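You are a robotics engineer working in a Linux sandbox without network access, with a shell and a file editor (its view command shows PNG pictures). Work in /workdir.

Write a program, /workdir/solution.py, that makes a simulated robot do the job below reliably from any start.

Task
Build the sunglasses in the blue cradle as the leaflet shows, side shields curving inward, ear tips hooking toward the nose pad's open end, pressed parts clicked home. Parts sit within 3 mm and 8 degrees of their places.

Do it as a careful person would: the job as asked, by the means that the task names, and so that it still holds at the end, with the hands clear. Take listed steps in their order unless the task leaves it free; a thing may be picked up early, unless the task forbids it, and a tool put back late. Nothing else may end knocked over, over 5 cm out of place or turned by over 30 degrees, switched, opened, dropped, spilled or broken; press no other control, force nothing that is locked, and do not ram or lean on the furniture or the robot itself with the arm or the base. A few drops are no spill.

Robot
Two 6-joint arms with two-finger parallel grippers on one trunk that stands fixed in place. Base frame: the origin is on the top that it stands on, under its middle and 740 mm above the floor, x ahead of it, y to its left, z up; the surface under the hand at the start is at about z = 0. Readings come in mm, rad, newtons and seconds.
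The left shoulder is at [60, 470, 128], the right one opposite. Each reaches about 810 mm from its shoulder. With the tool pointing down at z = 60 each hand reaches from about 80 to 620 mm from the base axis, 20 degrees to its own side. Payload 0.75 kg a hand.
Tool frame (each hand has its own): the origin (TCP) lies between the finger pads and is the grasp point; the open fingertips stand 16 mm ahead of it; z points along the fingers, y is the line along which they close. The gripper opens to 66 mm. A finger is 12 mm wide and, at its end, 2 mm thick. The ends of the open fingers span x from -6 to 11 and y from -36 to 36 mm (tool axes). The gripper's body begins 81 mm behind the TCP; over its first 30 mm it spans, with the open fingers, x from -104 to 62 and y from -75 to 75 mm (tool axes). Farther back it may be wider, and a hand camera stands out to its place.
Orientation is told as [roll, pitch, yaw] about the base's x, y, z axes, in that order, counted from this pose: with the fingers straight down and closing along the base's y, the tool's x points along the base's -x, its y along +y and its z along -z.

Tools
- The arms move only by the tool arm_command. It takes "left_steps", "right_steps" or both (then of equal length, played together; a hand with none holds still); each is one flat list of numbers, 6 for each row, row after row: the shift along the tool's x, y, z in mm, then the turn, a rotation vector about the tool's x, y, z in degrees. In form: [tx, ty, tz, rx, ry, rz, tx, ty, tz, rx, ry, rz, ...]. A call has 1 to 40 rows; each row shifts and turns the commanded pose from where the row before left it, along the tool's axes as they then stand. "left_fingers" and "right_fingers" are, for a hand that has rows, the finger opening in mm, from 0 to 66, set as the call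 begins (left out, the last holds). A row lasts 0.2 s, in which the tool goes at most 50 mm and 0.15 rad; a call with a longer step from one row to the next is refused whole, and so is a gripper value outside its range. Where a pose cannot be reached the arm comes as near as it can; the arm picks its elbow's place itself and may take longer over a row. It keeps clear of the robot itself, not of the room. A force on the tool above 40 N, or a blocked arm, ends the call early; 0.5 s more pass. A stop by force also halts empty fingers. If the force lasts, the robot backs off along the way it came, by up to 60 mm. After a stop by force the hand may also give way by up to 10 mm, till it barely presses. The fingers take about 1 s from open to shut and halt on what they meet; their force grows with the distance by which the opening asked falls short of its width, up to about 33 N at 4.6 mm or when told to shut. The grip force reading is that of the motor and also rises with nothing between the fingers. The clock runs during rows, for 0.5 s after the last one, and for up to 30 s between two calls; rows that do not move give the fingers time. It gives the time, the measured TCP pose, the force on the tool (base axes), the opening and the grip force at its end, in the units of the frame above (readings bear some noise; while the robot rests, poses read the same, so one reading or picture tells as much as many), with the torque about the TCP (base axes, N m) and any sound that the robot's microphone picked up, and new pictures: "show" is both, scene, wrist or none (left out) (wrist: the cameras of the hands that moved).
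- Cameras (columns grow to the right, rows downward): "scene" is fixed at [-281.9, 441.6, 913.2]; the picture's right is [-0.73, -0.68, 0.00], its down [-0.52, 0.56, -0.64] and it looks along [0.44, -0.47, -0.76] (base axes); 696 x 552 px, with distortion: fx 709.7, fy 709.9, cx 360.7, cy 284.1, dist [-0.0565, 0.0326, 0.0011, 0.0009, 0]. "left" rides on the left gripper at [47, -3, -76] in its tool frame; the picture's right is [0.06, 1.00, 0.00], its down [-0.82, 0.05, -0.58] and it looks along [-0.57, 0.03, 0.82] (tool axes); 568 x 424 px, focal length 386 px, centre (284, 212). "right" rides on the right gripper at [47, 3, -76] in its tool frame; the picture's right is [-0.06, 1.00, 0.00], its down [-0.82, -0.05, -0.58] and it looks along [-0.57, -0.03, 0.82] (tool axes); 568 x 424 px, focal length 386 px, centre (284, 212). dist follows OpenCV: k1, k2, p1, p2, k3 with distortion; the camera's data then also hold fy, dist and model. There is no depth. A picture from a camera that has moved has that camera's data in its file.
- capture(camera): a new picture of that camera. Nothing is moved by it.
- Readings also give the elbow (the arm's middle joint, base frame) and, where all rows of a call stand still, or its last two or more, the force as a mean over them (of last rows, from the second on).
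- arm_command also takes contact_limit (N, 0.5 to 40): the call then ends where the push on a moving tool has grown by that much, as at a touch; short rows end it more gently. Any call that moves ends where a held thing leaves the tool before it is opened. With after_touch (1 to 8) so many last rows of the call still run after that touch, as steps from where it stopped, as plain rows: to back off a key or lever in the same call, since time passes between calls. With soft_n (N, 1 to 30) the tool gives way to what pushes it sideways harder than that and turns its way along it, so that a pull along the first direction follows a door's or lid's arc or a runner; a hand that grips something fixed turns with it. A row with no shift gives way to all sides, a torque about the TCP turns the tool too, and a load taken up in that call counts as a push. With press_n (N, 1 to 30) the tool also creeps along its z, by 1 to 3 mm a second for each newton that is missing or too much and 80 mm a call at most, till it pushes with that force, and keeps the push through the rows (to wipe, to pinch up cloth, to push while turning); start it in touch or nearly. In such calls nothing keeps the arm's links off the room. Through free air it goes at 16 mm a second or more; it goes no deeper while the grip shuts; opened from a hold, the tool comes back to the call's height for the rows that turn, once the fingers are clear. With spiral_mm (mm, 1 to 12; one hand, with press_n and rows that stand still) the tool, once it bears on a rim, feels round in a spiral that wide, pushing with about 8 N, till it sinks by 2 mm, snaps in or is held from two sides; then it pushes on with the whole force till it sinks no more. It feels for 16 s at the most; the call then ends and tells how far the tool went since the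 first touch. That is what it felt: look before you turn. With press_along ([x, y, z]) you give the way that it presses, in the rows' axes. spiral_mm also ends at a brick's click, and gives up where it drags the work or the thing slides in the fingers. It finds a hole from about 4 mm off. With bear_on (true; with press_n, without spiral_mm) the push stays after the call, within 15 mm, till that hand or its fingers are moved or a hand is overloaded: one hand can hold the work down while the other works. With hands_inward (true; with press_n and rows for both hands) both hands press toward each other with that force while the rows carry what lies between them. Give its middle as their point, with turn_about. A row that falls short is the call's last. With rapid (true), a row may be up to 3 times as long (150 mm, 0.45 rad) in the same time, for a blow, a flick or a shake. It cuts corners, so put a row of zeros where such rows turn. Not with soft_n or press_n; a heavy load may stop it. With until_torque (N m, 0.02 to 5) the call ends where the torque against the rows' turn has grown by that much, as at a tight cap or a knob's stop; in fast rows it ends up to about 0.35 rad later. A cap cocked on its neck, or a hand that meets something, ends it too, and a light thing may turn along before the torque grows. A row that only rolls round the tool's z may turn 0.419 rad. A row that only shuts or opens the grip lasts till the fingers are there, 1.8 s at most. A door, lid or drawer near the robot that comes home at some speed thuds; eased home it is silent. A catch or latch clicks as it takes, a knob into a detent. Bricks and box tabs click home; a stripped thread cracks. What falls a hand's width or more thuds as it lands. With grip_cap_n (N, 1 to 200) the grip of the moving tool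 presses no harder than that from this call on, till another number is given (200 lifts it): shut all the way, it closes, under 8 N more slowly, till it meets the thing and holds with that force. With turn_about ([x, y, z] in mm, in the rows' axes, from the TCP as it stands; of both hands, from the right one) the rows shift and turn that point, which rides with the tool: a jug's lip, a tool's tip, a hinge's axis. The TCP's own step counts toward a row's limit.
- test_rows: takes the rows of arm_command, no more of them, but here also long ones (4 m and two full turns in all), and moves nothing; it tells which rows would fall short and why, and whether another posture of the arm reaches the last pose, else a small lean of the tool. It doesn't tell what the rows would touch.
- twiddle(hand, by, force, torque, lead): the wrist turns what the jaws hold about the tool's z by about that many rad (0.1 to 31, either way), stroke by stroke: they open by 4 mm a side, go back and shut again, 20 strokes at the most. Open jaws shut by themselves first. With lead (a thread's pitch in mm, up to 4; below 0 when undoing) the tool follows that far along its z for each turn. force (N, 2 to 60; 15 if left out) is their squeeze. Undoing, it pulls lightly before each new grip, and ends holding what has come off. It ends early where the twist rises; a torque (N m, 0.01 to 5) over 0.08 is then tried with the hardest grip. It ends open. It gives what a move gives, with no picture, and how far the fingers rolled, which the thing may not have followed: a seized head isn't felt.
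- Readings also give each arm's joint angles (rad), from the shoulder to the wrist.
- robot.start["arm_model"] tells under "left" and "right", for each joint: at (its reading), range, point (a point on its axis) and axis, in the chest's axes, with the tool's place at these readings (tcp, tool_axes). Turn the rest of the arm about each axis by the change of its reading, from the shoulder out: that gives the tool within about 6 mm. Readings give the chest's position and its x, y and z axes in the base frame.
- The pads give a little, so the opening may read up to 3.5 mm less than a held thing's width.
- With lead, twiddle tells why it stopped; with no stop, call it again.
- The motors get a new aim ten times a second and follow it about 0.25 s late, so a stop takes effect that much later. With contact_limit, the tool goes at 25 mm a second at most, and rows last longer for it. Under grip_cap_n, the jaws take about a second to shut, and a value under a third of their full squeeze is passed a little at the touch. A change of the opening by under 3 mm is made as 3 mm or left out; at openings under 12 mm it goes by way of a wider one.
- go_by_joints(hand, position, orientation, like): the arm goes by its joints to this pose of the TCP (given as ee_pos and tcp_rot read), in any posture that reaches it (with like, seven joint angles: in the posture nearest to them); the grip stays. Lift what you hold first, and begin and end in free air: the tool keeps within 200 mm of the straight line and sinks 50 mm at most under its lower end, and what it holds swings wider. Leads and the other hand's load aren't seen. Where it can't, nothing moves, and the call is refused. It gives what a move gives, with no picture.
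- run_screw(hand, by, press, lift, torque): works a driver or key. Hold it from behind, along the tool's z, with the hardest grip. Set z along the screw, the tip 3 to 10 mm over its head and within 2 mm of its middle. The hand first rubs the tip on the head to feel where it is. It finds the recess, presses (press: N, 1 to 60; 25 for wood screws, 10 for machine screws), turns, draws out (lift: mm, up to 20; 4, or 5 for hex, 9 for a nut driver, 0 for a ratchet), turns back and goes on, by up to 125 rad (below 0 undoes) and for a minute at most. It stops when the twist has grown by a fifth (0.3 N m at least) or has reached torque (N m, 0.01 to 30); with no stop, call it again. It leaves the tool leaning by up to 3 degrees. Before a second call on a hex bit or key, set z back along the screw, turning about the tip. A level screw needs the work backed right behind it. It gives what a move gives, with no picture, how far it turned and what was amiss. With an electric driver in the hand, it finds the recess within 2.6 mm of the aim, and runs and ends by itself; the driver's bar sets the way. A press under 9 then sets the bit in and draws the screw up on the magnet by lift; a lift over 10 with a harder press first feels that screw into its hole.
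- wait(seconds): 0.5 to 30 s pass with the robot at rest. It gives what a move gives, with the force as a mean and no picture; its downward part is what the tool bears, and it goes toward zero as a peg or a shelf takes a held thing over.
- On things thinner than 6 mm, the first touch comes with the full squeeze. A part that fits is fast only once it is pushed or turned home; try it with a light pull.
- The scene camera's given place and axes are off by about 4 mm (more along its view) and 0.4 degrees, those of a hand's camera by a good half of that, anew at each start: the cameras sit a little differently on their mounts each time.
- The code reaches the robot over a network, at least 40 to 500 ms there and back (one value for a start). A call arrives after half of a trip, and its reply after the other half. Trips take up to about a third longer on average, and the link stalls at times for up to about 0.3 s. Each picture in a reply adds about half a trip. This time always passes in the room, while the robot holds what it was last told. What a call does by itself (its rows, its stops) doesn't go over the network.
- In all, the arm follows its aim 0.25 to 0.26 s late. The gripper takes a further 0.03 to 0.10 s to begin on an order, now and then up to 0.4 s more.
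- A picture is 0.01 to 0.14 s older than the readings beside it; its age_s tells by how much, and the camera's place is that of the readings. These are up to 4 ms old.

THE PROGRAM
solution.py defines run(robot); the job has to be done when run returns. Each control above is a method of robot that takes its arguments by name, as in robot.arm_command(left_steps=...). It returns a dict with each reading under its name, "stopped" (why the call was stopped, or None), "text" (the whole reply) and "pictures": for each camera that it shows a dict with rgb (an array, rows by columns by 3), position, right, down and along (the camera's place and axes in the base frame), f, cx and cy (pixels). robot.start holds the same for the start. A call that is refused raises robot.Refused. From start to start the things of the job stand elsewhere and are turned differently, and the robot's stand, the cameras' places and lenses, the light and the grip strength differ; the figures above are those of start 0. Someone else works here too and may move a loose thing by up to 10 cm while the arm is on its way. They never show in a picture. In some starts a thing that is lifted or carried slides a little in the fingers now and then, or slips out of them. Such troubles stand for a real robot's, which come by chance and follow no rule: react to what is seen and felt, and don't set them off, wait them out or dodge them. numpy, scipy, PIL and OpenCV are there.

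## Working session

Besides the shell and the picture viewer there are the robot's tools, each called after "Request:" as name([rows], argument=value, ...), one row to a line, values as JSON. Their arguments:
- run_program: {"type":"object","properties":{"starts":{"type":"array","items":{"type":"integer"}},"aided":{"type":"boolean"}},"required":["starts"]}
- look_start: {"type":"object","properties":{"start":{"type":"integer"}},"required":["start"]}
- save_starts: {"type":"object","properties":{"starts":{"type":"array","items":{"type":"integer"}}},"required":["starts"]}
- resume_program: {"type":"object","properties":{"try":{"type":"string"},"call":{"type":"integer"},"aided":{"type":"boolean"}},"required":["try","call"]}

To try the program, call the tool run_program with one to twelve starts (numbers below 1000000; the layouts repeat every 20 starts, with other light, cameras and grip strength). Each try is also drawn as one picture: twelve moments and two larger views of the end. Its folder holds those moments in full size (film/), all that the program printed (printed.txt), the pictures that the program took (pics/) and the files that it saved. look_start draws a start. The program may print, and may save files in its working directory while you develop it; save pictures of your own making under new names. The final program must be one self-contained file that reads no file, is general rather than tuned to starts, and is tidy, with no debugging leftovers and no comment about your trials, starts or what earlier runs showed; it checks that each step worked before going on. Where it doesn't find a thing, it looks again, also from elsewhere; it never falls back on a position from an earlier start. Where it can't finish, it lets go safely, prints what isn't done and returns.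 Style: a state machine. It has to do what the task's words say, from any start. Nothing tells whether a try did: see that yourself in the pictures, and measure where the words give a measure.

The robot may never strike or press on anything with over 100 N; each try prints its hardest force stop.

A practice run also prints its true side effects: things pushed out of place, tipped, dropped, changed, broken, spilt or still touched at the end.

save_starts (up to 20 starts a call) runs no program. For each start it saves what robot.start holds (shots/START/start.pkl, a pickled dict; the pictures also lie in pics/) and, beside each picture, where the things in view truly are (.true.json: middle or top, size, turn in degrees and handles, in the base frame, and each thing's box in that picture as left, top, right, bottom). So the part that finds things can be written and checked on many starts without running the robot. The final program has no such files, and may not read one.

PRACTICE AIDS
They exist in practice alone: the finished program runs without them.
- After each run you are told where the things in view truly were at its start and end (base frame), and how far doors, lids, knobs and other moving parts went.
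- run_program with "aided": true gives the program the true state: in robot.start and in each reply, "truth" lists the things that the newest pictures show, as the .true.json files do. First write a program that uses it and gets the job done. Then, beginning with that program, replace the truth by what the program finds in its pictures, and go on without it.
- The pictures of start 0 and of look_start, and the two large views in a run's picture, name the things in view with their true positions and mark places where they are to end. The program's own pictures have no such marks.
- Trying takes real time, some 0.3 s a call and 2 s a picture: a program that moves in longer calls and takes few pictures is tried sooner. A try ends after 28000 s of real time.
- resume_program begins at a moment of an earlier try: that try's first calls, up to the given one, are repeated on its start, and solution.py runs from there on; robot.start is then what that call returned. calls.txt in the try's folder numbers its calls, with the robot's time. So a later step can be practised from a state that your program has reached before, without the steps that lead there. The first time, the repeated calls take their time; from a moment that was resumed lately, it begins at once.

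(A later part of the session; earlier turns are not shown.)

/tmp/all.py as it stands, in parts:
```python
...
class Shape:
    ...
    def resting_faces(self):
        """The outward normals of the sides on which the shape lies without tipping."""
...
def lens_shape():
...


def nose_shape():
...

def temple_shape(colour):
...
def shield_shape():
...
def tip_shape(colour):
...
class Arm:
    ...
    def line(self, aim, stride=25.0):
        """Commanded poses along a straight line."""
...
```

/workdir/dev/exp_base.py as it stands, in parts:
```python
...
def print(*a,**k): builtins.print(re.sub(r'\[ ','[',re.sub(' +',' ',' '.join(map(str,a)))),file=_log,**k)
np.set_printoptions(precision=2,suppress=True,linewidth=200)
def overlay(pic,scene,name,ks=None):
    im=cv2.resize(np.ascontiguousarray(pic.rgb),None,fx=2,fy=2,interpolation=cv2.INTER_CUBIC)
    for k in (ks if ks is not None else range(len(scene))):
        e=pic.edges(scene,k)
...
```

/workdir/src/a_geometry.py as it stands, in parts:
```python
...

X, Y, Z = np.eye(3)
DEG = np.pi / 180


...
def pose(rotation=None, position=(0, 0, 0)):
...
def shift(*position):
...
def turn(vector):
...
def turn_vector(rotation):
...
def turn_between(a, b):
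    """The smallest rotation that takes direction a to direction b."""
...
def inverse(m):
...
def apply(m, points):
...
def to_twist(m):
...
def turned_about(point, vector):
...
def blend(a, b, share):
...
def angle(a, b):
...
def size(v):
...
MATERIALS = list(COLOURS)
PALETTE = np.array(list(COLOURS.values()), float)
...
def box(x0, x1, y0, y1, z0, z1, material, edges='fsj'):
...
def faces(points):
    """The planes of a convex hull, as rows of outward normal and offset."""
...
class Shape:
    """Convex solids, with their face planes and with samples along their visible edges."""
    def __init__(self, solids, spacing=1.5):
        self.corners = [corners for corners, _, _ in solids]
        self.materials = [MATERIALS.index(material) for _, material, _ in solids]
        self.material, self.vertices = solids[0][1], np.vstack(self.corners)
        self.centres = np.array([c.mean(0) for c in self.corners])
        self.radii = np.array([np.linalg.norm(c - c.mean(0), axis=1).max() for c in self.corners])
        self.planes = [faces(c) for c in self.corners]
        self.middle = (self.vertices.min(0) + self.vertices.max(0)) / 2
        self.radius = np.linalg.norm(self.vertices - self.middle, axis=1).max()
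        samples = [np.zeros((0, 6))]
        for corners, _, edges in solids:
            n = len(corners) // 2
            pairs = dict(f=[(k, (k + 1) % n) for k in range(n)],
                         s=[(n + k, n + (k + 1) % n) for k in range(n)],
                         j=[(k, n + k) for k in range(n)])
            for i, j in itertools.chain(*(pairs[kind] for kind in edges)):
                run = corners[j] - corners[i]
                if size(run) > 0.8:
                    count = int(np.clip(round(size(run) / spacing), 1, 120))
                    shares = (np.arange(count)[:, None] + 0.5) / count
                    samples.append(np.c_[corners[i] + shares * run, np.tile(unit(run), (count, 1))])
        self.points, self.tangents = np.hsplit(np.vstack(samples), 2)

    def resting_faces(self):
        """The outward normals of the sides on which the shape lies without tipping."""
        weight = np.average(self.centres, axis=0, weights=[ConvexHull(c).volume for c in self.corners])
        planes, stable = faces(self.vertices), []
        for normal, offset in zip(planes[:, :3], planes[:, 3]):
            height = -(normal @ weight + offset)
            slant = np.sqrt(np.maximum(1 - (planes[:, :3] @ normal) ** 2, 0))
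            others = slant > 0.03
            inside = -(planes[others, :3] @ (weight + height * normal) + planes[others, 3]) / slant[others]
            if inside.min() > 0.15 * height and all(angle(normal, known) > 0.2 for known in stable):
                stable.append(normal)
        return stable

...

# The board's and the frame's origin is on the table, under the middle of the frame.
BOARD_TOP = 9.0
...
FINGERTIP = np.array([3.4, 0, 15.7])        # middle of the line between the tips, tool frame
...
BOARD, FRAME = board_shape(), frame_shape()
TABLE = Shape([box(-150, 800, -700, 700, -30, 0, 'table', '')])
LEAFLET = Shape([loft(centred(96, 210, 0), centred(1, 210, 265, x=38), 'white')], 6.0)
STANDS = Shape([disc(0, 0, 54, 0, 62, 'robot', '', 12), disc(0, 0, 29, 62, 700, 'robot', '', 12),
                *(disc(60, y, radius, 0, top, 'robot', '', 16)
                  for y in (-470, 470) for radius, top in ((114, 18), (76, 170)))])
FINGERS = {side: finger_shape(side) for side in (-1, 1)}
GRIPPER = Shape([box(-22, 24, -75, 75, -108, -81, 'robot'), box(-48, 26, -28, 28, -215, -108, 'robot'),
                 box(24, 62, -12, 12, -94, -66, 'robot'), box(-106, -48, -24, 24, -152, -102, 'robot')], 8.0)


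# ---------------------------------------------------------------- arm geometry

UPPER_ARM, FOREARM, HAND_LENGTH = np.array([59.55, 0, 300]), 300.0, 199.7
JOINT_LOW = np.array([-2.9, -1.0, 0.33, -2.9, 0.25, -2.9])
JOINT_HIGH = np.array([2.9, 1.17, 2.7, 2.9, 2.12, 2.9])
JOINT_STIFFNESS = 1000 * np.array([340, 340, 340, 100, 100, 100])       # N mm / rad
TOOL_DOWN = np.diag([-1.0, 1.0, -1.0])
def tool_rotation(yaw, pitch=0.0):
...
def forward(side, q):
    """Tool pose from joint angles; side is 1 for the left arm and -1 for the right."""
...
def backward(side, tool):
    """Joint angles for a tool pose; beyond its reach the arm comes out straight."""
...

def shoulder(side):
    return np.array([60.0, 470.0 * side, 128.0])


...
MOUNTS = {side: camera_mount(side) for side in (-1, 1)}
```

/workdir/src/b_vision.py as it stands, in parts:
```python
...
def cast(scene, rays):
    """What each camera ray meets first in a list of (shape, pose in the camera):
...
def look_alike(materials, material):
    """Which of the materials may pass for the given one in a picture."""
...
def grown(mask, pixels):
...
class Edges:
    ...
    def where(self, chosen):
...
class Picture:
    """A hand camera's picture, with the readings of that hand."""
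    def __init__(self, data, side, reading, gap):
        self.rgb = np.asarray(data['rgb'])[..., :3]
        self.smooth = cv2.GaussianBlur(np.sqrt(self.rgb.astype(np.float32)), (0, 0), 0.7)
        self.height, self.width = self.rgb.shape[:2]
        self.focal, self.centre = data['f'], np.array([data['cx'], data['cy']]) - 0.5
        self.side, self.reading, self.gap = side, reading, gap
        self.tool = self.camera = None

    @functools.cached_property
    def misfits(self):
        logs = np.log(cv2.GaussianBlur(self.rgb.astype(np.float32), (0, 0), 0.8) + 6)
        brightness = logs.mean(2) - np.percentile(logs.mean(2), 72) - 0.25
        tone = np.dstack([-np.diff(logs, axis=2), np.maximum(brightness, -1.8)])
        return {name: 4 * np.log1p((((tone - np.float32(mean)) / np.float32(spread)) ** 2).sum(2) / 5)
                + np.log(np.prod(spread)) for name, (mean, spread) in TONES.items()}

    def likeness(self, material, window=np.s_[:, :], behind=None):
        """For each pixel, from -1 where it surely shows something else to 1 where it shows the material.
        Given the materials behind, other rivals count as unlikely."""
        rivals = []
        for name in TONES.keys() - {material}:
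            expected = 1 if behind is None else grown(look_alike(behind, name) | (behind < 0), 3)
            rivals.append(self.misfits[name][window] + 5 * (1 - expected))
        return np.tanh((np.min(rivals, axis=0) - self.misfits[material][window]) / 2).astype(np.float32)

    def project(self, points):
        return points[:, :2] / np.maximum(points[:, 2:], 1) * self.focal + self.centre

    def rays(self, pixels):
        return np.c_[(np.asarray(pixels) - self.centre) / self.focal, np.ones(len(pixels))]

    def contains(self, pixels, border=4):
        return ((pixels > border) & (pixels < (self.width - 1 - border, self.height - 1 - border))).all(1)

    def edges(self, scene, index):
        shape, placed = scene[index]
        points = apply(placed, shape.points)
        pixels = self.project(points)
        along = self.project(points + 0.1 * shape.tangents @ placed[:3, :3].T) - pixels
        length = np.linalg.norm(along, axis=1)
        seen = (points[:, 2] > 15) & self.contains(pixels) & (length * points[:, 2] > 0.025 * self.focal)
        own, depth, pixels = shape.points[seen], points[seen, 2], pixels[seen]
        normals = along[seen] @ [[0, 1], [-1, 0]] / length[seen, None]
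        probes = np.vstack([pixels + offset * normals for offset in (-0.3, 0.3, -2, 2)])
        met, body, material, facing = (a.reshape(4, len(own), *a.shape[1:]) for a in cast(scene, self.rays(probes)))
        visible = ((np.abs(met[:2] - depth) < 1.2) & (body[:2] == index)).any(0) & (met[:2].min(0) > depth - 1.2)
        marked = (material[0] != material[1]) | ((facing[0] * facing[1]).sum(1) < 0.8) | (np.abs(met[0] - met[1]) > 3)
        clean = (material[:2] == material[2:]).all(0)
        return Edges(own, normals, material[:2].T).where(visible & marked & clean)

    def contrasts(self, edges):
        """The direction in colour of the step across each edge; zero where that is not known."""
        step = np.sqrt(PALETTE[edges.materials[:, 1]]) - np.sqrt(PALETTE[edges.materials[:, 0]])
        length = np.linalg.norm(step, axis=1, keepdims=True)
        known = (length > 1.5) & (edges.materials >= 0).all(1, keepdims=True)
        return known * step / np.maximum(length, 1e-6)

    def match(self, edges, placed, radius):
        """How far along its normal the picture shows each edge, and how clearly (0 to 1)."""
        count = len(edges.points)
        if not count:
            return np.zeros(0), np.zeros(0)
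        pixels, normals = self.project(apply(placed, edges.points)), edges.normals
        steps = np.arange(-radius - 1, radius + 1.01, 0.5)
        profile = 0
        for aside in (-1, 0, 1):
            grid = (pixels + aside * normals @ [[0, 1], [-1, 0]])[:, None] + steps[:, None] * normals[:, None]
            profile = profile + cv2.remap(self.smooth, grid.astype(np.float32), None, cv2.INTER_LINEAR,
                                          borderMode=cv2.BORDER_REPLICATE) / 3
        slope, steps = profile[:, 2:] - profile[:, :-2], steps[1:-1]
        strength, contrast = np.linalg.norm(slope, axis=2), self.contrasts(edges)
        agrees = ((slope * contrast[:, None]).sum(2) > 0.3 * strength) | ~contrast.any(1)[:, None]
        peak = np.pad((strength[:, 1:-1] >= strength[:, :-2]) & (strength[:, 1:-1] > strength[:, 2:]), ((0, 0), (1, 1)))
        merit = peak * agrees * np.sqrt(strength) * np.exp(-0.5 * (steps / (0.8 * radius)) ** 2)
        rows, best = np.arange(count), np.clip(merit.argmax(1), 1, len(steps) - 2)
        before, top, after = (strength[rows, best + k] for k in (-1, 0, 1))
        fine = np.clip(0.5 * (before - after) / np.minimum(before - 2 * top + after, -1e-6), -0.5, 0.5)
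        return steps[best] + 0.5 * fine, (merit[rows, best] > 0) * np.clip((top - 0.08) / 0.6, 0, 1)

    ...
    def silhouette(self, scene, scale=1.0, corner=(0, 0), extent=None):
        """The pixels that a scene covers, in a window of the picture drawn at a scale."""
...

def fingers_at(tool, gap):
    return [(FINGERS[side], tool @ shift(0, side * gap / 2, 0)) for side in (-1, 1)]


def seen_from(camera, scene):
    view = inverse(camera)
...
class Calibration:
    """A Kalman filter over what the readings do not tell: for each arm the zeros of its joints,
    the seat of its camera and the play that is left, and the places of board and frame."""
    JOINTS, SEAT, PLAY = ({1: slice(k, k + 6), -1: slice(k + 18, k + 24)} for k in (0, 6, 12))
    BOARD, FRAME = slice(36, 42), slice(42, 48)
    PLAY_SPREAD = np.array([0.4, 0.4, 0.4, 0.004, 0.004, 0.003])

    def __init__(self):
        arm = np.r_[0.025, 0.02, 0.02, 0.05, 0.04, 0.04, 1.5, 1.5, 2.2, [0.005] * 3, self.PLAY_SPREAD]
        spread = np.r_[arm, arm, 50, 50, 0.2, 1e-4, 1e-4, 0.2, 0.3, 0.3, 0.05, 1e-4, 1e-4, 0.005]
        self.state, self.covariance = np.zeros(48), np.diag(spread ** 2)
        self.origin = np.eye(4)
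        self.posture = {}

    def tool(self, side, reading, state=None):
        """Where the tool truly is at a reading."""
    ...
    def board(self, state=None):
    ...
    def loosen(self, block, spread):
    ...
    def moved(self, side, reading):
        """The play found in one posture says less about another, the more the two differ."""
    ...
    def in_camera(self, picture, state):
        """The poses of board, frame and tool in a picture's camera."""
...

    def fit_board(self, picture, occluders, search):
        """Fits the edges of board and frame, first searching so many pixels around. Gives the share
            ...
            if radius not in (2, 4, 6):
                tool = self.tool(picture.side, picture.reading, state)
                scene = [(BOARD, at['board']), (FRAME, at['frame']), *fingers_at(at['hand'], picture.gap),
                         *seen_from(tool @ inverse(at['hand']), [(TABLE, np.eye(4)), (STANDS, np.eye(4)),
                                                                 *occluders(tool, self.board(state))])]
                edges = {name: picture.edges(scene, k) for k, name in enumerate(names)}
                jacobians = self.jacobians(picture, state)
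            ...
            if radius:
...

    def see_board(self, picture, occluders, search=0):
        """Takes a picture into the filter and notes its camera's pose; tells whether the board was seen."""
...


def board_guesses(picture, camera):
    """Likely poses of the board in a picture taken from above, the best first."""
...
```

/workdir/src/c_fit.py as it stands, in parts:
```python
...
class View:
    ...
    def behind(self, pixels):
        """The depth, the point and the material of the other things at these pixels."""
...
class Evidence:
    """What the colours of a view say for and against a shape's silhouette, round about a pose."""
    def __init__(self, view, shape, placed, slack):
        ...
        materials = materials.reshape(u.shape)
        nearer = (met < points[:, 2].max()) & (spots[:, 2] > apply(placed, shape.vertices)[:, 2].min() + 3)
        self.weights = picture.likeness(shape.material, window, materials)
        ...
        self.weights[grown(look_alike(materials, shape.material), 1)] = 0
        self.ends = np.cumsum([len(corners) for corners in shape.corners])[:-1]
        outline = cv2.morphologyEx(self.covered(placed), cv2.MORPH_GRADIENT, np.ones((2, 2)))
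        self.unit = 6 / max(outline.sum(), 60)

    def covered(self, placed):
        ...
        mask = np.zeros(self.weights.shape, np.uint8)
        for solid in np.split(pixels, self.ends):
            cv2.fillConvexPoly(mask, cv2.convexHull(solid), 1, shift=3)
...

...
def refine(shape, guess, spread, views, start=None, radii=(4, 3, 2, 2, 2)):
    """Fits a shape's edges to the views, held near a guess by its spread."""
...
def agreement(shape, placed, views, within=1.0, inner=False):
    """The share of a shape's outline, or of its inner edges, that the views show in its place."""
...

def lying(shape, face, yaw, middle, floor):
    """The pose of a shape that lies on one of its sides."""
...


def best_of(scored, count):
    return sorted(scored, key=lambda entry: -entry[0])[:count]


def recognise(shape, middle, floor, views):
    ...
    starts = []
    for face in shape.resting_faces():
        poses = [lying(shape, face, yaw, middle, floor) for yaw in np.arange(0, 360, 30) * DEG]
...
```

View /tmp/a.jpg

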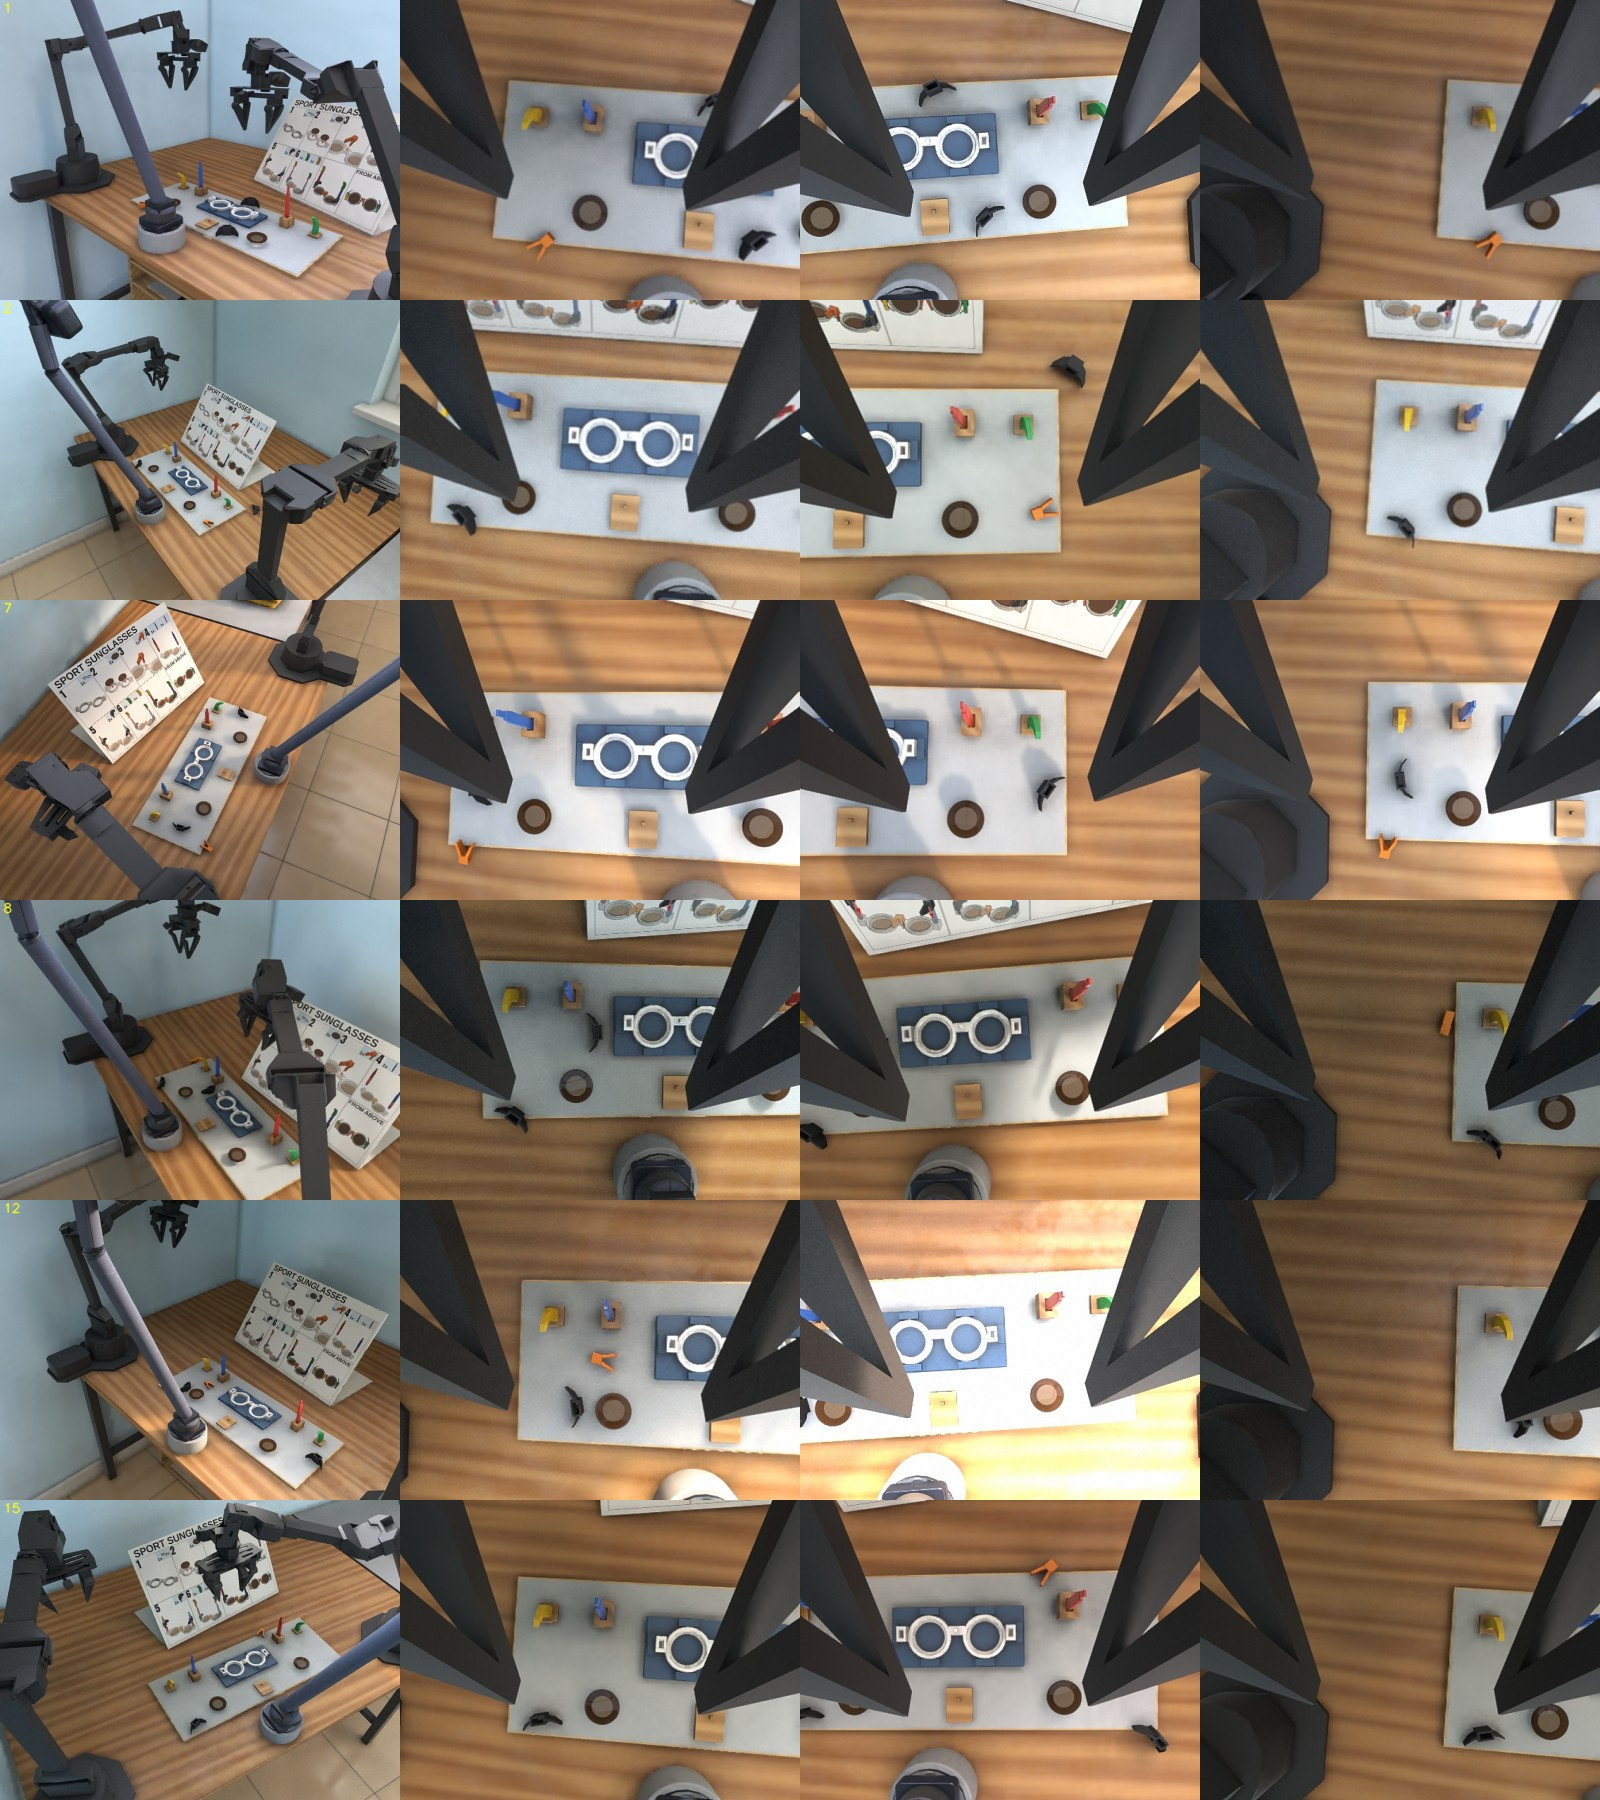

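```bash
cd /workdir && cat dev/t_rec.py | cut -c1-200; grep -n "lens" dev/e4.py dev/e6.py | cut -c1-260
```

```text
import os; os.environ['OMP_NUM_THREADS']=os.environ['OPENBLAS_NUM_THREADS']='1'
exec(open('/workdir/dev/lib.py').read())
cv2.setNumThreads(1); ims=[]; rng=np.random.default_rng(1)
for s in eval(sys.argv[1]):
    pics,truth=load(s); replay(pics); y0=np.mean([t['centre'][1] for t in truth if 'lens' in t['name']])
    close=[p for p in pics if p.at is not None]
    for p,q in zip(close[::2],close[1::2]):
        t=min(truth,key=lambda t:size(t['centre']-p.at)); sh=shield_shape() if 'shield' in t['name'] else nose_shape()
        views=[]
        for x in (p,q):
            B=x.board; sc=[(BOARD,B),(FRAME,x.frame),(TABLE,np.eye(4)),(STANDS,np.eye(4)),*fingers_at(x.tool,x.gap)]
            for sd,(c1,c2) in ((1,('blue','yellow')),(-1,('red','green'))):
                sc+=[(lens_shape(),B@shift(-75,130*sd,21)),(temple_shape(c1),B@shift(35,135*sd,9)),(tip_shape(c2),B@shift(35,205*sd,15))]
            views.append(View(x,inverse(B)@x.camera,[(a,inverse(B)@b) for a,b in sc]))
        c=p.at-[195,y0,0]; floor=9 if (-120<c[0]<80 and abs(c[1])<250) else 0
        t0=time.time(); found=recognise(sh,c+np.r_[rng.normal(0,2.5,2),0],floor,views); m,P=found[0]
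        alt=[f for f in found if size(turn_vector(f[1][:3,:3].T@P[:3,:3]))>.3]
        V=apply(P,sh.vertices)
        print(s,t['name'][-6:],'err',apply(P,sh.middle)-c,'tilt %.0f/%d'%(angle(P[:3,2],Z)/DEG,t['tilt']),'dyaw %.0f'%((np.arctan2(P[1,0],P[0,0])/DEG-t['yaw']-90+180)%360-180),'low %.1f'%V[:,2].min(),
        for v in views:
            sc=seen_from(v.camera,[(sh,P)]+v.others); im=overlay(v.picture,sc,[0]); u=(v.picture.project(apply(sc[0][1],[sh.middle]))[0]*2).astype(int)
            ims.append(label(im[u[1]-90:u[1]+90,u[0]-90:u[0]+90][::-1,::-1],s))
tile(ims,10,sys.argv[2])
```

```bash
cd /workdir && python3 - <<'EOF'
exec(open('/workdir/dev/lib.py').read())
for n,sh in dict(nose=nose_shape(),shield=shield_shape(),tip=tip_shape('green'),temple=temple_shape('red'),lens=lens_shape()).items(): print(n,[f.round(2) for f in sh.resting_faces()])
EOF
grep -h -o '"name": "black side shield"[^}]*' shots/2/pics/000_scene.true.json | head -3; sed -n 1,5p runs/019_start0/calls.txt | cut -c1-200; grep -h -i "heard\|stopped" runs/019_start0/log.txt | head; grep -h -o "\['heard[^]]*\]" runs/*/log.txt | sort | uniq -c
```

```text
nose [array([-1., -0., -0.]), array([-0.06,  0.  , -1.  ]), array([0., 0., 1.]), array([ 0.17, -0.99,  0.  ]), array([ 0.17,  0.99, -0.  ]), array([ 1., -0., -0.])]
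shield [array([-0., -1., -0.]), array([ 0.,  0., -1.]), array([ 0., -0.,  1.]), array([0.  , 0.89, 0.46])]
tip [array([-0.95, -0.  , -0.33]), array([-0.  , -1.  ,  0.05]), array([-0., -0., -1.]), array([-0.  ,  1.  ,  0.05]), array([ 0.99, -0.  ,  0.16])]
temple [array([-1., -0.,  0.]), array([ 0., -1.,  0.]), array([ 0.  ,  1.  , -0.02]), array([1., 0., 0.])]
lens [array([ 0.,  0., -1.]), array([-0.,  0.,  1.])]
"name": "black side shield", "centre": [90.0, 270.0, 20.0], "size": [18.0, 49.0, 22.0], "yaw": -45.0, "tilt": 0, "foot_top_z": [9.0, 31.0], "box": [234, 293, 247, 310]
"name": "black side shield", "centre": [301.0, -198.0, 7.0], "size": [18.0, 49.0, 22.0], "yaw": -34.0, "tilt": 118, "foot_top_z": [-6.0, 20.0], "box": [436, 376, 453, 396]
1 2.9 s arm_command
2 6.0 s arm_command
3 10.3 s arm_command
4 14.5 s arm_command
5 17.0 s arm_command
 press_n 16 t 103.2 err [0.09 1.49 -1.26] lag [-2.77 1.48 8.79] F [-0.1 -1.9 18.7] gap 0.0 ['heard: snap'] 
 press_n 18 t 176.2 err [-0.01 -6.23 0.56] lag [0.9 -4.87 -9.05] F [-1. -2.3 19.1] gap 10.9 ['heard: snap'] 
      2 ['heard: snap']
```

```bash
cd /workdir && cp -r src src_old && python3 - <<'EOF'
s=open('src/a_geometry.py').read()
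old=s[s.index('    def resting_faces(self):'):s.index("# The board's and the frame's origin")]
new='''    @functools.cached_property
    def weight(self):
        """The centre of gravity."""
        return np.average(self.centres, axis=0, weights=[ConvexHull(c).volume for c in self.corners])

    @functools.cached_property
    def resting_faces(self):
        """The outward normals of the sides on which the shape lies without tipping."""
        planes, stable = faces(self.vertices), []
        for normal, offset in zip(planes[:, :3], planes[:, 3]):
            height = -(normal @ self.weight + offset)
            slant = np.sqrt(np.maximum(1 - (planes[:, :3] @ normal) ** 2, 0))
            others = slant > 0.03
            inside = -(planes[others, :3] @ (self.weight + height * normal) + planes[others, 3]) / slant[others]
            if inside.min() > 0.15 * height and all(angle(normal, known) > 0.2 for known in stable):
                stable.append(normal)
        return stable

    def falls_back(self, face, down):
        """Whether the shape, let go with this direction down, surely settles on that face."""
        beyond = turn_vector(turn_between(face, down))
        beyond *= 1 + 10 * DEG / max(size(beyond), 1e-6)
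        heights = [((self.vertices - self.weight) @ turn(share * beyond) @ face).max() for share in (0, 0.5, 0.9, 1)]
        return bool((np.diff(heights) >= 0).all())

    @functools.cached_property
    def axes(self):
        """The directions along which it is tested for a gap to another shape."""
        axes = np.eye(3)
        for normal in np.vstack(self.planes)[:, :3]:
            if np.abs(axes @ normal).max() < np.cos(0.2):
                axes = np.vstack([axes, normal])
        return axes

    def spans(self, placed, axes):
        """Where each solid begins and ends along each axis."""
        along = apply(placed, self.vertices) @ axes.T
        return np.minimum.reduceat(along, self.starts), np.maximum.reduceat(along, self.starts)


def gap_between(movers, scene, enough=30.0):
    """A lower bound on the distance between two lists of (shape, pose); below 0 where they overlap."""
    for (first, here), (second, there) in itertools.product(movers, scene):
        if size(apply(here, first.middle) - apply(there, second.middle)) - first.radius - second.radius < enough:
            crossed = np.cross(here[:3, :3].T[:, None], there[:3, :3].T).reshape(9, 3)
            axes = np.vstack([first.axes @ here[:3, :3].T, second.axes @ there[:3, :3].T,
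                              crossed / np.maximum(np.linalg.norm(crossed, axis=1, keepdims=True), 1e-3)])
            (low, high), (other_low, other_high) = first.spans(here, axes), second.spans(there, axes)
            enough = min(enough, np.maximum(low[:, None] - other_high, other_low - high[:, None]).max(2).min())
    return enough


def bottom(shape, placed):
    return apply(placed, shape.vertices)[:, 2].min()


def lying(shape, face, yaw, middle, floor):
    """The pose of a shape that lies on one of its sides."""
    placed = pose(turn(yaw * Z) @ turn_between(face, -Z), middle) @ shift(-shape.middle)
    return shift(0, 0, floor - bottom(shape, placed)) @ placed


'''
s=s.replace(old,new)
s=s.replace("""        self.planes = [faces(c) for c in self.corners]
""","""        self.planes = [faces(c) for c in self.corners]
        self.starts = np.cumsum([0] + [len(c) for c in self.corners[:-1]])
""")
s=s.replace("""X, Y, Z = np.eye(3)
""","""X, Y, Z = np.eye(3)
IDENTITY = np.eye(4)
""")
s=s.replace("""box(-106, -48, -24, 24, -152, -102, 'robot')], 8.0)
""","""box(-106, -48, -24, 24, -152, -102, 'robot')], 8.0)
LINK = Shape([box(-28, 28, -28, 28, -300, 20, 'robot', '')])


def fingers_at(tool, gap):
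    return [(FINGERS[side], tool @ shift(0, side * gap / 2, 0)) for side in (-1, 1)]
""")
s=s.replace("""JOINT_STIFFNESS =""","""JOINT_FRICTION = np.array([0.0015, 0.008, 0.005, 0.002, 0.003, 0.001])    # rad that a joint trails
JOINT_STIFFNESS =""")
s=s.replace('''def shoulder(side):''','''def to_spare(joints):
    """How far the joints are from their nearest limit."""
    return np.minimum(joints - JOINT_LOW, JOINT_HIGH - joints).min()


def hand_at(side, tool):
    """The gripper's body and the forearm."""
    q = backward(side, tool)
    wrist = pose(turn(q[0] * Z) @ turn((q[1] + q[2]) * Y), apply(tool, -HAND_LENGTH * Z))
    return [(GRIPPER, tool), (LINK, wrist)]


def shoulder(side):''')
s+='''

def looking_at(target, distance, yaw, pitch):
    """The tool pose from which a hand camera has a point in the middle of its picture."""
    mount = MOUNTS[1] @ shift(0, 0, distance)
    return pose(tool_rotation(yaw, pitch), target) @ shift(-mount[:3, 3] * (1, 0, 1))
'''
open('src/a_geometry.py','w').write(s)

s=open('src/b_vision.py').read()
s=s.replace('''def fingers_at(tool, gap):
    return [(FINGERS[side], tool @ shift(0, side * gap / 2, 0)) for side in (-1, 1)]


''','')
s=s.replace("""        self.tool = self.camera = None
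""","""        self.camera, self.shows_board = None, False         # the camera's pose on the board
""")
s=s.replace("def fit_board(self, picture, occluders, search):","def fit_board(self, picture, standing, held, search):")
s=s.replace("""                tool = self.tool(picture.side, picture.reading, state)
                scene = [(BOARD, at['board']), (FRAME, at['frame']), *fingers_at(at['hand'], picture.gap),
                         *seen_from(tool @ inverse(at['hand']), [(TABLE, np.eye(4)), (STANDS, np.eye(4)),
                                                                 *occluders(tool, self.board(state))])]
""","""                scene = [(BOARD, at['board']), (FRAME, at['frame']), *fingers_at(at['hand'], picture.gap),
                         *seen_from(inverse(at['board']), standing), *seen_from(inverse(at['hand']), held)]
""")
old=s[s.index('    def see_board(self'):s.index('def board_guesses')]
new='''    def see_board(self, picture, standing, held):
        """Takes a picture into the filter, given what stands around (poses on the board) and what the
        hand holds (poses in the tool). Searches wider, and lets the board have slid, only where it must."""
        self.moved(picture.side, picture.reading)
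        before, best = self.covariance, (0.55, None)
        for search, slide, doubt in ((0, 0, 0), (24, 0, 0.05), (50, 6, 0.12)):
            self.covariance = before.copy()
            self.loosen(self.BOARD, [slide, slide, 0, 0, 0, slide / 200])
            share, count, *estimate = self.fit_board(picture, standing, held, search)
            if share - doubt > best[0]:
                best = share - doubt, estimate
            if not count or best[0] > 0.75:
                break
        self.state, self.covariance = best[1] or (self.state, before)
        picture.shows_board = best[1] is not None
        picture.camera = inverse(self.in_camera(picture, self.state)['board'])

    def place_board(self, placed):
        """Forgets where the board was and starts from a guess."""
        self.origin, self.state[self.BOARD] = placed, 0
        self.covariance[self.BOARD], self.covariance[:, self.BOARD] = 0, 0
        self.loosen(self.BOARD, self.BOARD_SPREAD)


'''
s=s.replace(old,new)
s=s.replace("""0.004, 0.004, 0.003])

    def __init__(self):""","""0.004, 0.004, 0.003])
    BOARD_SPREAD = np.array([50, 50, 0.2, 1e-4, 1e-4, 0.2])

    def __init__(self):""")
s=s.replace("np.r_[arm, arm, 50, 50, 0.2, 1e-4, 1e-4, 0.2, 0.3,","np.r_[arm, arm, self.BOARD_SPREAD, 0.3,")
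s=s[:s.index('def board_guesses')].rstrip()+'\n'
open('src/b_vision.py','w').write(s)

s=open('src/c_fit.py').read()
old=s[s.index('def lying('):s.index('def best_of')]
s=s.replace(old,'').replace('shape.resting_faces()','shape.resting_faces')
s=s.replace("        self.ends = np.cumsum([len(corners) for corners in shape.corners])[:-1]\n","").replace("np.split(pixels, self.ends)","np.split(pixels, self.shape.starts[1:])")
s=s.replace("apply(placed, shape.vertices)[:, 2].min() + 3","bottom(shape, placed) + 3")
s+='''

def track(shape, guess, spread, view):
    """Fits a shape to one view, near a guess; gives None where the view does not show it there."""
    evidence = Evidence(view, shape, guess, 14)
    fits = [refine(shape, guess, spread, [view], search([evidence], guess, spread)[1]),
            refine(shape, guess, spread, [view], radii=(8, 6, 4, 3, 2, 2))]
    merits = [(agreement(shape, placed, [view], 1.5), evidence.filled(placed)) for placed in fits]
    best = int(np.argmax([outline + 2 * filled for outline, filled in merits]))
    outline, filled = merits[best]
    return fits[best] if outline > 0.6 or (outline > 0.2 and filled > 0.75) else None


def blobs(view, shape):
    """Patches of a shape's colour that the other things in a view do not explain, as (merit, middle)."""
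    picture = view.picture
    v, u = np.mgrid[2:picture.height:4, 2:picture.width:4]
    depth, spots, materials = (cv2.resize(a.reshape(*u.shape, -1).astype(np.float32), (picture.width, picture.height),
                                          interpolation=cv2.INTER_NEAREST)
                               for a in view.behind(np.c_[u.ravel(), v.ravel()]))
    likeness = picture.likeness(shape.material, behind=materials)
    hidden = grown((materials < 0) | (spots[..., 2] > 40) | look_alike(materials, shape.material), 6)
    mask = cv2.morphologyEx(((likeness > 0.2) & ~hidden).astype(np.uint8), cv2.MORPH_OPEN, np.ones((2, 2)))
    count, labels = cv2.connectedComponents(grown(mask, 2).astype(np.uint8))
    sides = np.sort(np.ptp(shape.vertices, axis=0))
    found = []
    for patch in ((labels == k) & (mask > 0) for k in range(1, count)):
        pixels = np.argwhere(patch)[:, ::-1]
        scale = np.median(depth[patch]) / picture.focal
        share = len(pixels) * scale ** 2 / (0.5 * sides[1] * sides[2])
        if 0.15 < share < 2.5 and np.ptp(pixels, axis=0).max() * scale < 2.6 * shape.radius:
            ray = view.camera[:3, :3] @ picture.rays([pixels.mean(0)])[0]
            height = np.median(spots[patch][:, 2]) + sides[0] / 2
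            whole = picture.contains(pixels, 2).all() and not (grown(patch, 2) & hidden).any()
            found.append((likeness[patch].mean() * min(share, 1) * (1 if whole else 0.5),
                          view.camera[:3, 3] + ray * (height - view.camera[2, 3]) / ray[2]))
    return found


# ---------------------------------------------------------------- board and leaflet from above

CELL = 4.0


def ground(middle, cells, height):
    """The points of a level square grid."""
    grid = (np.arange(2 * cells + 1) - cells) * CELL
    return np.stack([*np.meshgrid(grid + middle[0], grid + middle[1]), np.full((len(grid),) * 2, height)], axis=-1)


def from_above(picture, camera, plane, hiding):
    """A picture laid on a grid of points: its colours, and 1 where nothing hides the grid."""
    points = apply(inverse(camera), plane.reshape(-1, 3))
    pixels = np.where(points[:, 2:] > 50, picture.project(points), -9).reshape(len(plane), -1, 2).astype(np.float32)
    free = ~grown(picture.silhouette(seen_from(camera, hiding)), 8)
    return (cv2.remap(cv2.GaussianBlur(picture.rgb, (0, 0), 1.5), pixels, None, cv2.INTER_LINEAR),
            cv2.remap(free.astype(np.float32), pixels, None, cv2.INTER_NEAREST))


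def best_match(seen, model, plane, yaws):
    """Slides and turns a square model over a map of the table; gives the best score and its pose."""
    half, matches = len(model) // 2, []
    for yaw in yaws:
        template = cv2.warpAffine(model, cv2.getRotationMatrix2D((half, half), -float(yaw), 1), model.shape[:2])
        _, score, _, (column, row) = cv2.minMaxLoc(cv2.matchTemplate(seen, template, cv2.TM_CCORR))
        matches.append((score, pose(turn(yaw * DEG * Z), (*plane[row + half, column + half, :2], 0))))
    return best_of(matches, 1)[0]


def guess_board(picture, camera):
    """The likeliest pose of the board in a picture taken from above."""
    def features(rgb, weight):
        logs = np.log(rgb.astype(np.float32) + 10)
        both = np.dstack([logs[..., 1], 2 * (logs[..., 2] - logs[..., 0])]) * weight[..., None]
        mean = cv2.GaussianBlur(both, (0, 0), 6) / (cv2.GaussianBlur(weight, (0, 0), 6)[..., None] + 1e-3)
        return np.clip(both - mean * weight[..., None], -0.4, 0.4)

    plane, patch = ground(camera[:3, 3], 140, 14.0), ground((0, 0), 70, 14.0)
    seen = from_above(picture, camera, plane, fingers_at(camera @ inverse(MOUNTS[picture.side]), picture.gap))
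    above = pose(TOOL_DOWN, (0, 0, 3000))
    material = cast(seen_from(above, [(shape, IDENTITY) for shape in (BOARD, FRAME, TABLE)]),
                    apply(inverse(above), patch.reshape(-1, 3)) / 2986)[2]
    model = PALETTE[np.where(material < 0, MATERIALS.index('table'), material)].reshape(patch.shape)
    return best_match(features(*seen), features(model, np.ones(patch.shape[:2], np.float32)), plane,
                      range(0, 360, 5))[1]


def find_leaflet(views):
    """The pose of the leaflet, from the line where its pale page meets the wood; None if no view shows it."""
    plane, pale, count = ground((450, 0), 170, 0.0), 0, 0
    for view in views:
        hiding = [(shape, placed) for shape, placed in view.others if shape not in (TABLE, LEAFLET)]
        rgb, valid = from_above(view.picture, view.camera, plane, hiding)
        logs = np.log(rgb.astype(np.float32) + 10)
        valid *= rgb.min(2) < 245
        pale, count = pale + valid * np.tanh((0.28 - logs[..., 0] + logs[..., 2]) / 0.1), count + valid
    x, y, _ = np.moveaxis(ground((0, 0), 62, 0.0), 2, 0)
    page = (x > 0) & (x < 20) & (np.abs(y) < 210)
    model = 2.0 * page - ((np.abs(x) < 20) & (np.abs(y) < 240))
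    seen = pale / np.maximum(count, 1)
    score, foot = best_match((seen + (count > 0)).astype(np.float32), model.astype(np.float32), plane, range(-60, 61, 2))
    return foot @ shift(96, 0, 0) if score > 0.3 * page.sum() else None
'''
open('src/c_fit.py','w').write(s)
EOF
cat > src/d_arm.py <<'EOF'


# ---------------------------------------------------------------- arms

TOUCH = 9.0         # N: a load that counts as having met something


class Trouble(Exception):
    """A step did not work; the state machine recovers and tries again."""


class Arm:
    """One arm: its readings, the pose last commanded, and moves to true poses."""

    def __init__(self, robot, name, calibration):
        self.robot, self.name, self.calibration = robot, name, calibration
        self.side = 1 if name == 'left' else -1
        self.clicks, self.opening, self.adrift = 0, 66.0, True
        self.take(robot.start)
        self.aim = self.reading

    def take(self, reply):
        roll, pitch, yaw = reply[self.name + '_tcp_rot']
        rotation = turn(yaw * Z) @ turn(pitch * Y) @ turn(roll * X) @ TOOL_DOWN
        self.reading = pose(rotation, reply[self.name + '_ee_pos'])
        self.gap = reply[self.name + '_finger_gap']
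        self.force = np.array(reply[self.name + '_force'], float)
        heard = [line for line in reply['text'].splitlines() if line.startswith('heard')]
        self.clicks += any('snap' in line or 'click' in line for line in heard)
        self.reply = reply

    def tool(self):
        return self.calibration.tool(self.side, self.reading)

    def error(self, tool, point=FINGERTIP):
        return apply(tool, point) - apply(self.tool(), point)

    def call(self, control, **arguments):
        try:
            self.take(getattr(self.robot, control)(**arguments))
        except self.robot.Refused as refusal:
            raise Trouble(f'a move was refused: {refusal}') from refusal
        if self.reply['stopped'] or 'as far as the arm can' in self.reply['text']:
            self.aim, self.adrift = self.reading, True
            raise Trouble(f'a move ended early: {self.reply["stopped"] or "out of reach"}')

    def anchor(self):
        """Rows count from the commanded pose, which is not known at the start or after a stop: sets it."""
        aim = shift(0, 0, 15) @ self.reading
        self.call('go_by_joints', hand=self.name, position=[float(v) for v in aim[:3, 3]],
                  orientation=[float(v) for v in self.reply[self.name + '_tcp_rot']],
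                  like=[float(v) for v in self.reply[self.name + '_joint angles']])
        self.aim, self.adrift = aim, False

    def send(self, aims, **options):
        """Plays one row for each commanded pose."""
        for first in range(0, len(aims), 40):
            batch = aims[first:first + 40]
            rows = [to_twist(inverse(a) @ b) / [1, 1, 1, DEG, DEG, DEG] for a, b in zip([self.aim, *batch], batch)]
            self.call('arm_command', **{self.name + '_steps': np.round(rows, 5).ravel().tolist()}, **options)
            self.aim = batch[-1]

    def go(self, aim):
        """Commands a pose, along a straight line."""
        move = to_twist(inverse(self.aim) @ aim)
        count = int(max(size(move[:3]) / 6, size(move[3:]) / 0.05)) + 1
        self.send([blend(self.aim, aim, (k + 1) / count) for k in range(count)])

    def follow(self, postures):
        """Goes by the joints through the postures, with a short rest at each."""
        joints, aims = backward(self.side, self.aim), []
        for posture in postures:
            posture = posture + JOINT_FRICTION * np.tanh((posture - joints) / 0.02)
            aims += between(self.side, joints, posture) + [forward(self.side, posture)]
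            joints = posture
        self.send(aims)

    def grip(self, opening, squeeze=200):
        rows = 3 + int(abs(self.gap - opening) / 14) + 4 * (opening == 0)
        self.opening = opening
        self.send([self.aim] * rows, grip_cap_n=squeeze, **{self.name + '_fingers': float(opening)})

    def picture(self):
        self.send([self.aim], show='wrist')
        return Picture(self.reply['pictures'][self.name], self.side, self.reading, self.gap)

    def righted(self, aim, tool, point):
        """A commanded pose, turned about a point of the tool by what the true pose lacks."""
        missing = turn_vector(tool[:3, :3] @ self.tool()[:3, :3].T)
        gain = np.interp(size(missing), [0.4 * DEG, 1.5 * DEG], [0, 0.9])
        return turned_about(apply(aim, point), gain * missing) @ aim

    def reach(self, tool, point=FINGERTIP):
        """One straight move that takes out what is missing to a true pose."""
        self.go(shift(self.error(tool, point)) @ self.righted(self.aim, tool, point))

    def sinking(self, point):
        """How far a point of the tool sinks for each rad of each joint."""
        joints = backward(self.side, self.reading)
        heights = [apply(forward(self.side, joints + step), point)[2] for step in 1e-4 * np.eye(6)]
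        return (apply(self.reading, point)[2] - np.array(heights)) / 1e-4

    def lower(self, tool, point=FINGERTIP, way=-Z, stride=7.0, press=TOUCH, within=0.0):
        """Brings a point of the tool down to its true place, in steps that all go one way, since the
        joints stick when they turn back. Ends early at a click or at a touch; within so many mm of
        the place it first presses. Takes the load off again, and gives the distance that is left.

        The joints are springs. Against a stop they are bent in the one way that pushes straight
        down, or the hand would drift sideways by millimetres and take the work along."""
        free, blocked, moving, clicks = self.aim, 0.0, True, self.clicks
        for _ in range(120):
            error, sinking = self.error(tool, point), self.sinking(point)
            stiffness, ahead = 1 / (sinking @ (sinking / JOINT_STIFFNESS)), error @ way
            load = blocked * stiffness
            if ahead < 0.5 or self.clicks > clicks or load > (press if ahead < within else TOUCH) or self.force[2] > 36:
                break
            step = np.clip(0.5 * ahead, 0.8, stride) if load < 4 else min(3 / stiffness, 2.0)
            if moving:
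                free = shift(0.7 * (error - ahead * way)) @ (self.righted(free, tool, point) if stride > 3 else free)
            wanted = blocked + step * (load >= 4)
            free = shift((step - wanted + blocked) * way) @ free
            self.go(forward(self.side, backward(self.side, free) + wanted * stiffness * sinking / JOINT_STIFFNESS))
            made = ahead - self.error(tool, point) @ way
            moving = made > 0.4 * step or self.force[2] < 6
            blocked = max(blocked + step - made, 0.0) * (self.force[2] >= 6)
            free = shift((wanted - blocked) * way) @ free
        if blocked > 0.5:
            self.go(free)
        return self.error(tool, point) @ way

    def rise(self, height, careful=12.0):
        """Goes straight up, in small steps for the first so many mm."""
        top = shift(0, 0, height) @ self.tool()
        turned = self.calibration.joints(self.side, top) - backward(self.side, self.reading)
        self.go(forward(self.side, backward(self.side, self.aim) + 2 * JOINT_FRICTION * np.tanh(turned / 0.01)))
        for _ in range(30):
            error = self.error(top)
            if error[2] < 2.5:
                break
            self.go(shift(*(0.7 * error[:2]), min(error[2] + 1, 4 if height - error[2] < careful else 14)) @ self.aim)


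def between(side, start, end):
    """Tool poses a row apart, on the straight way between two postures."""
    move = to_twist(inverse(forward(side, start)) @ forward(side, end))
    count = int(max(size(move[:3]) / 28, np.abs(end - start).max() / 0.09, size(move[3:]) / 0.1)) + 1
    return [forward(side, start + (end - start) * (k + 1) / count) for k in range(count)]
EOF
```

```text
(no output)
```

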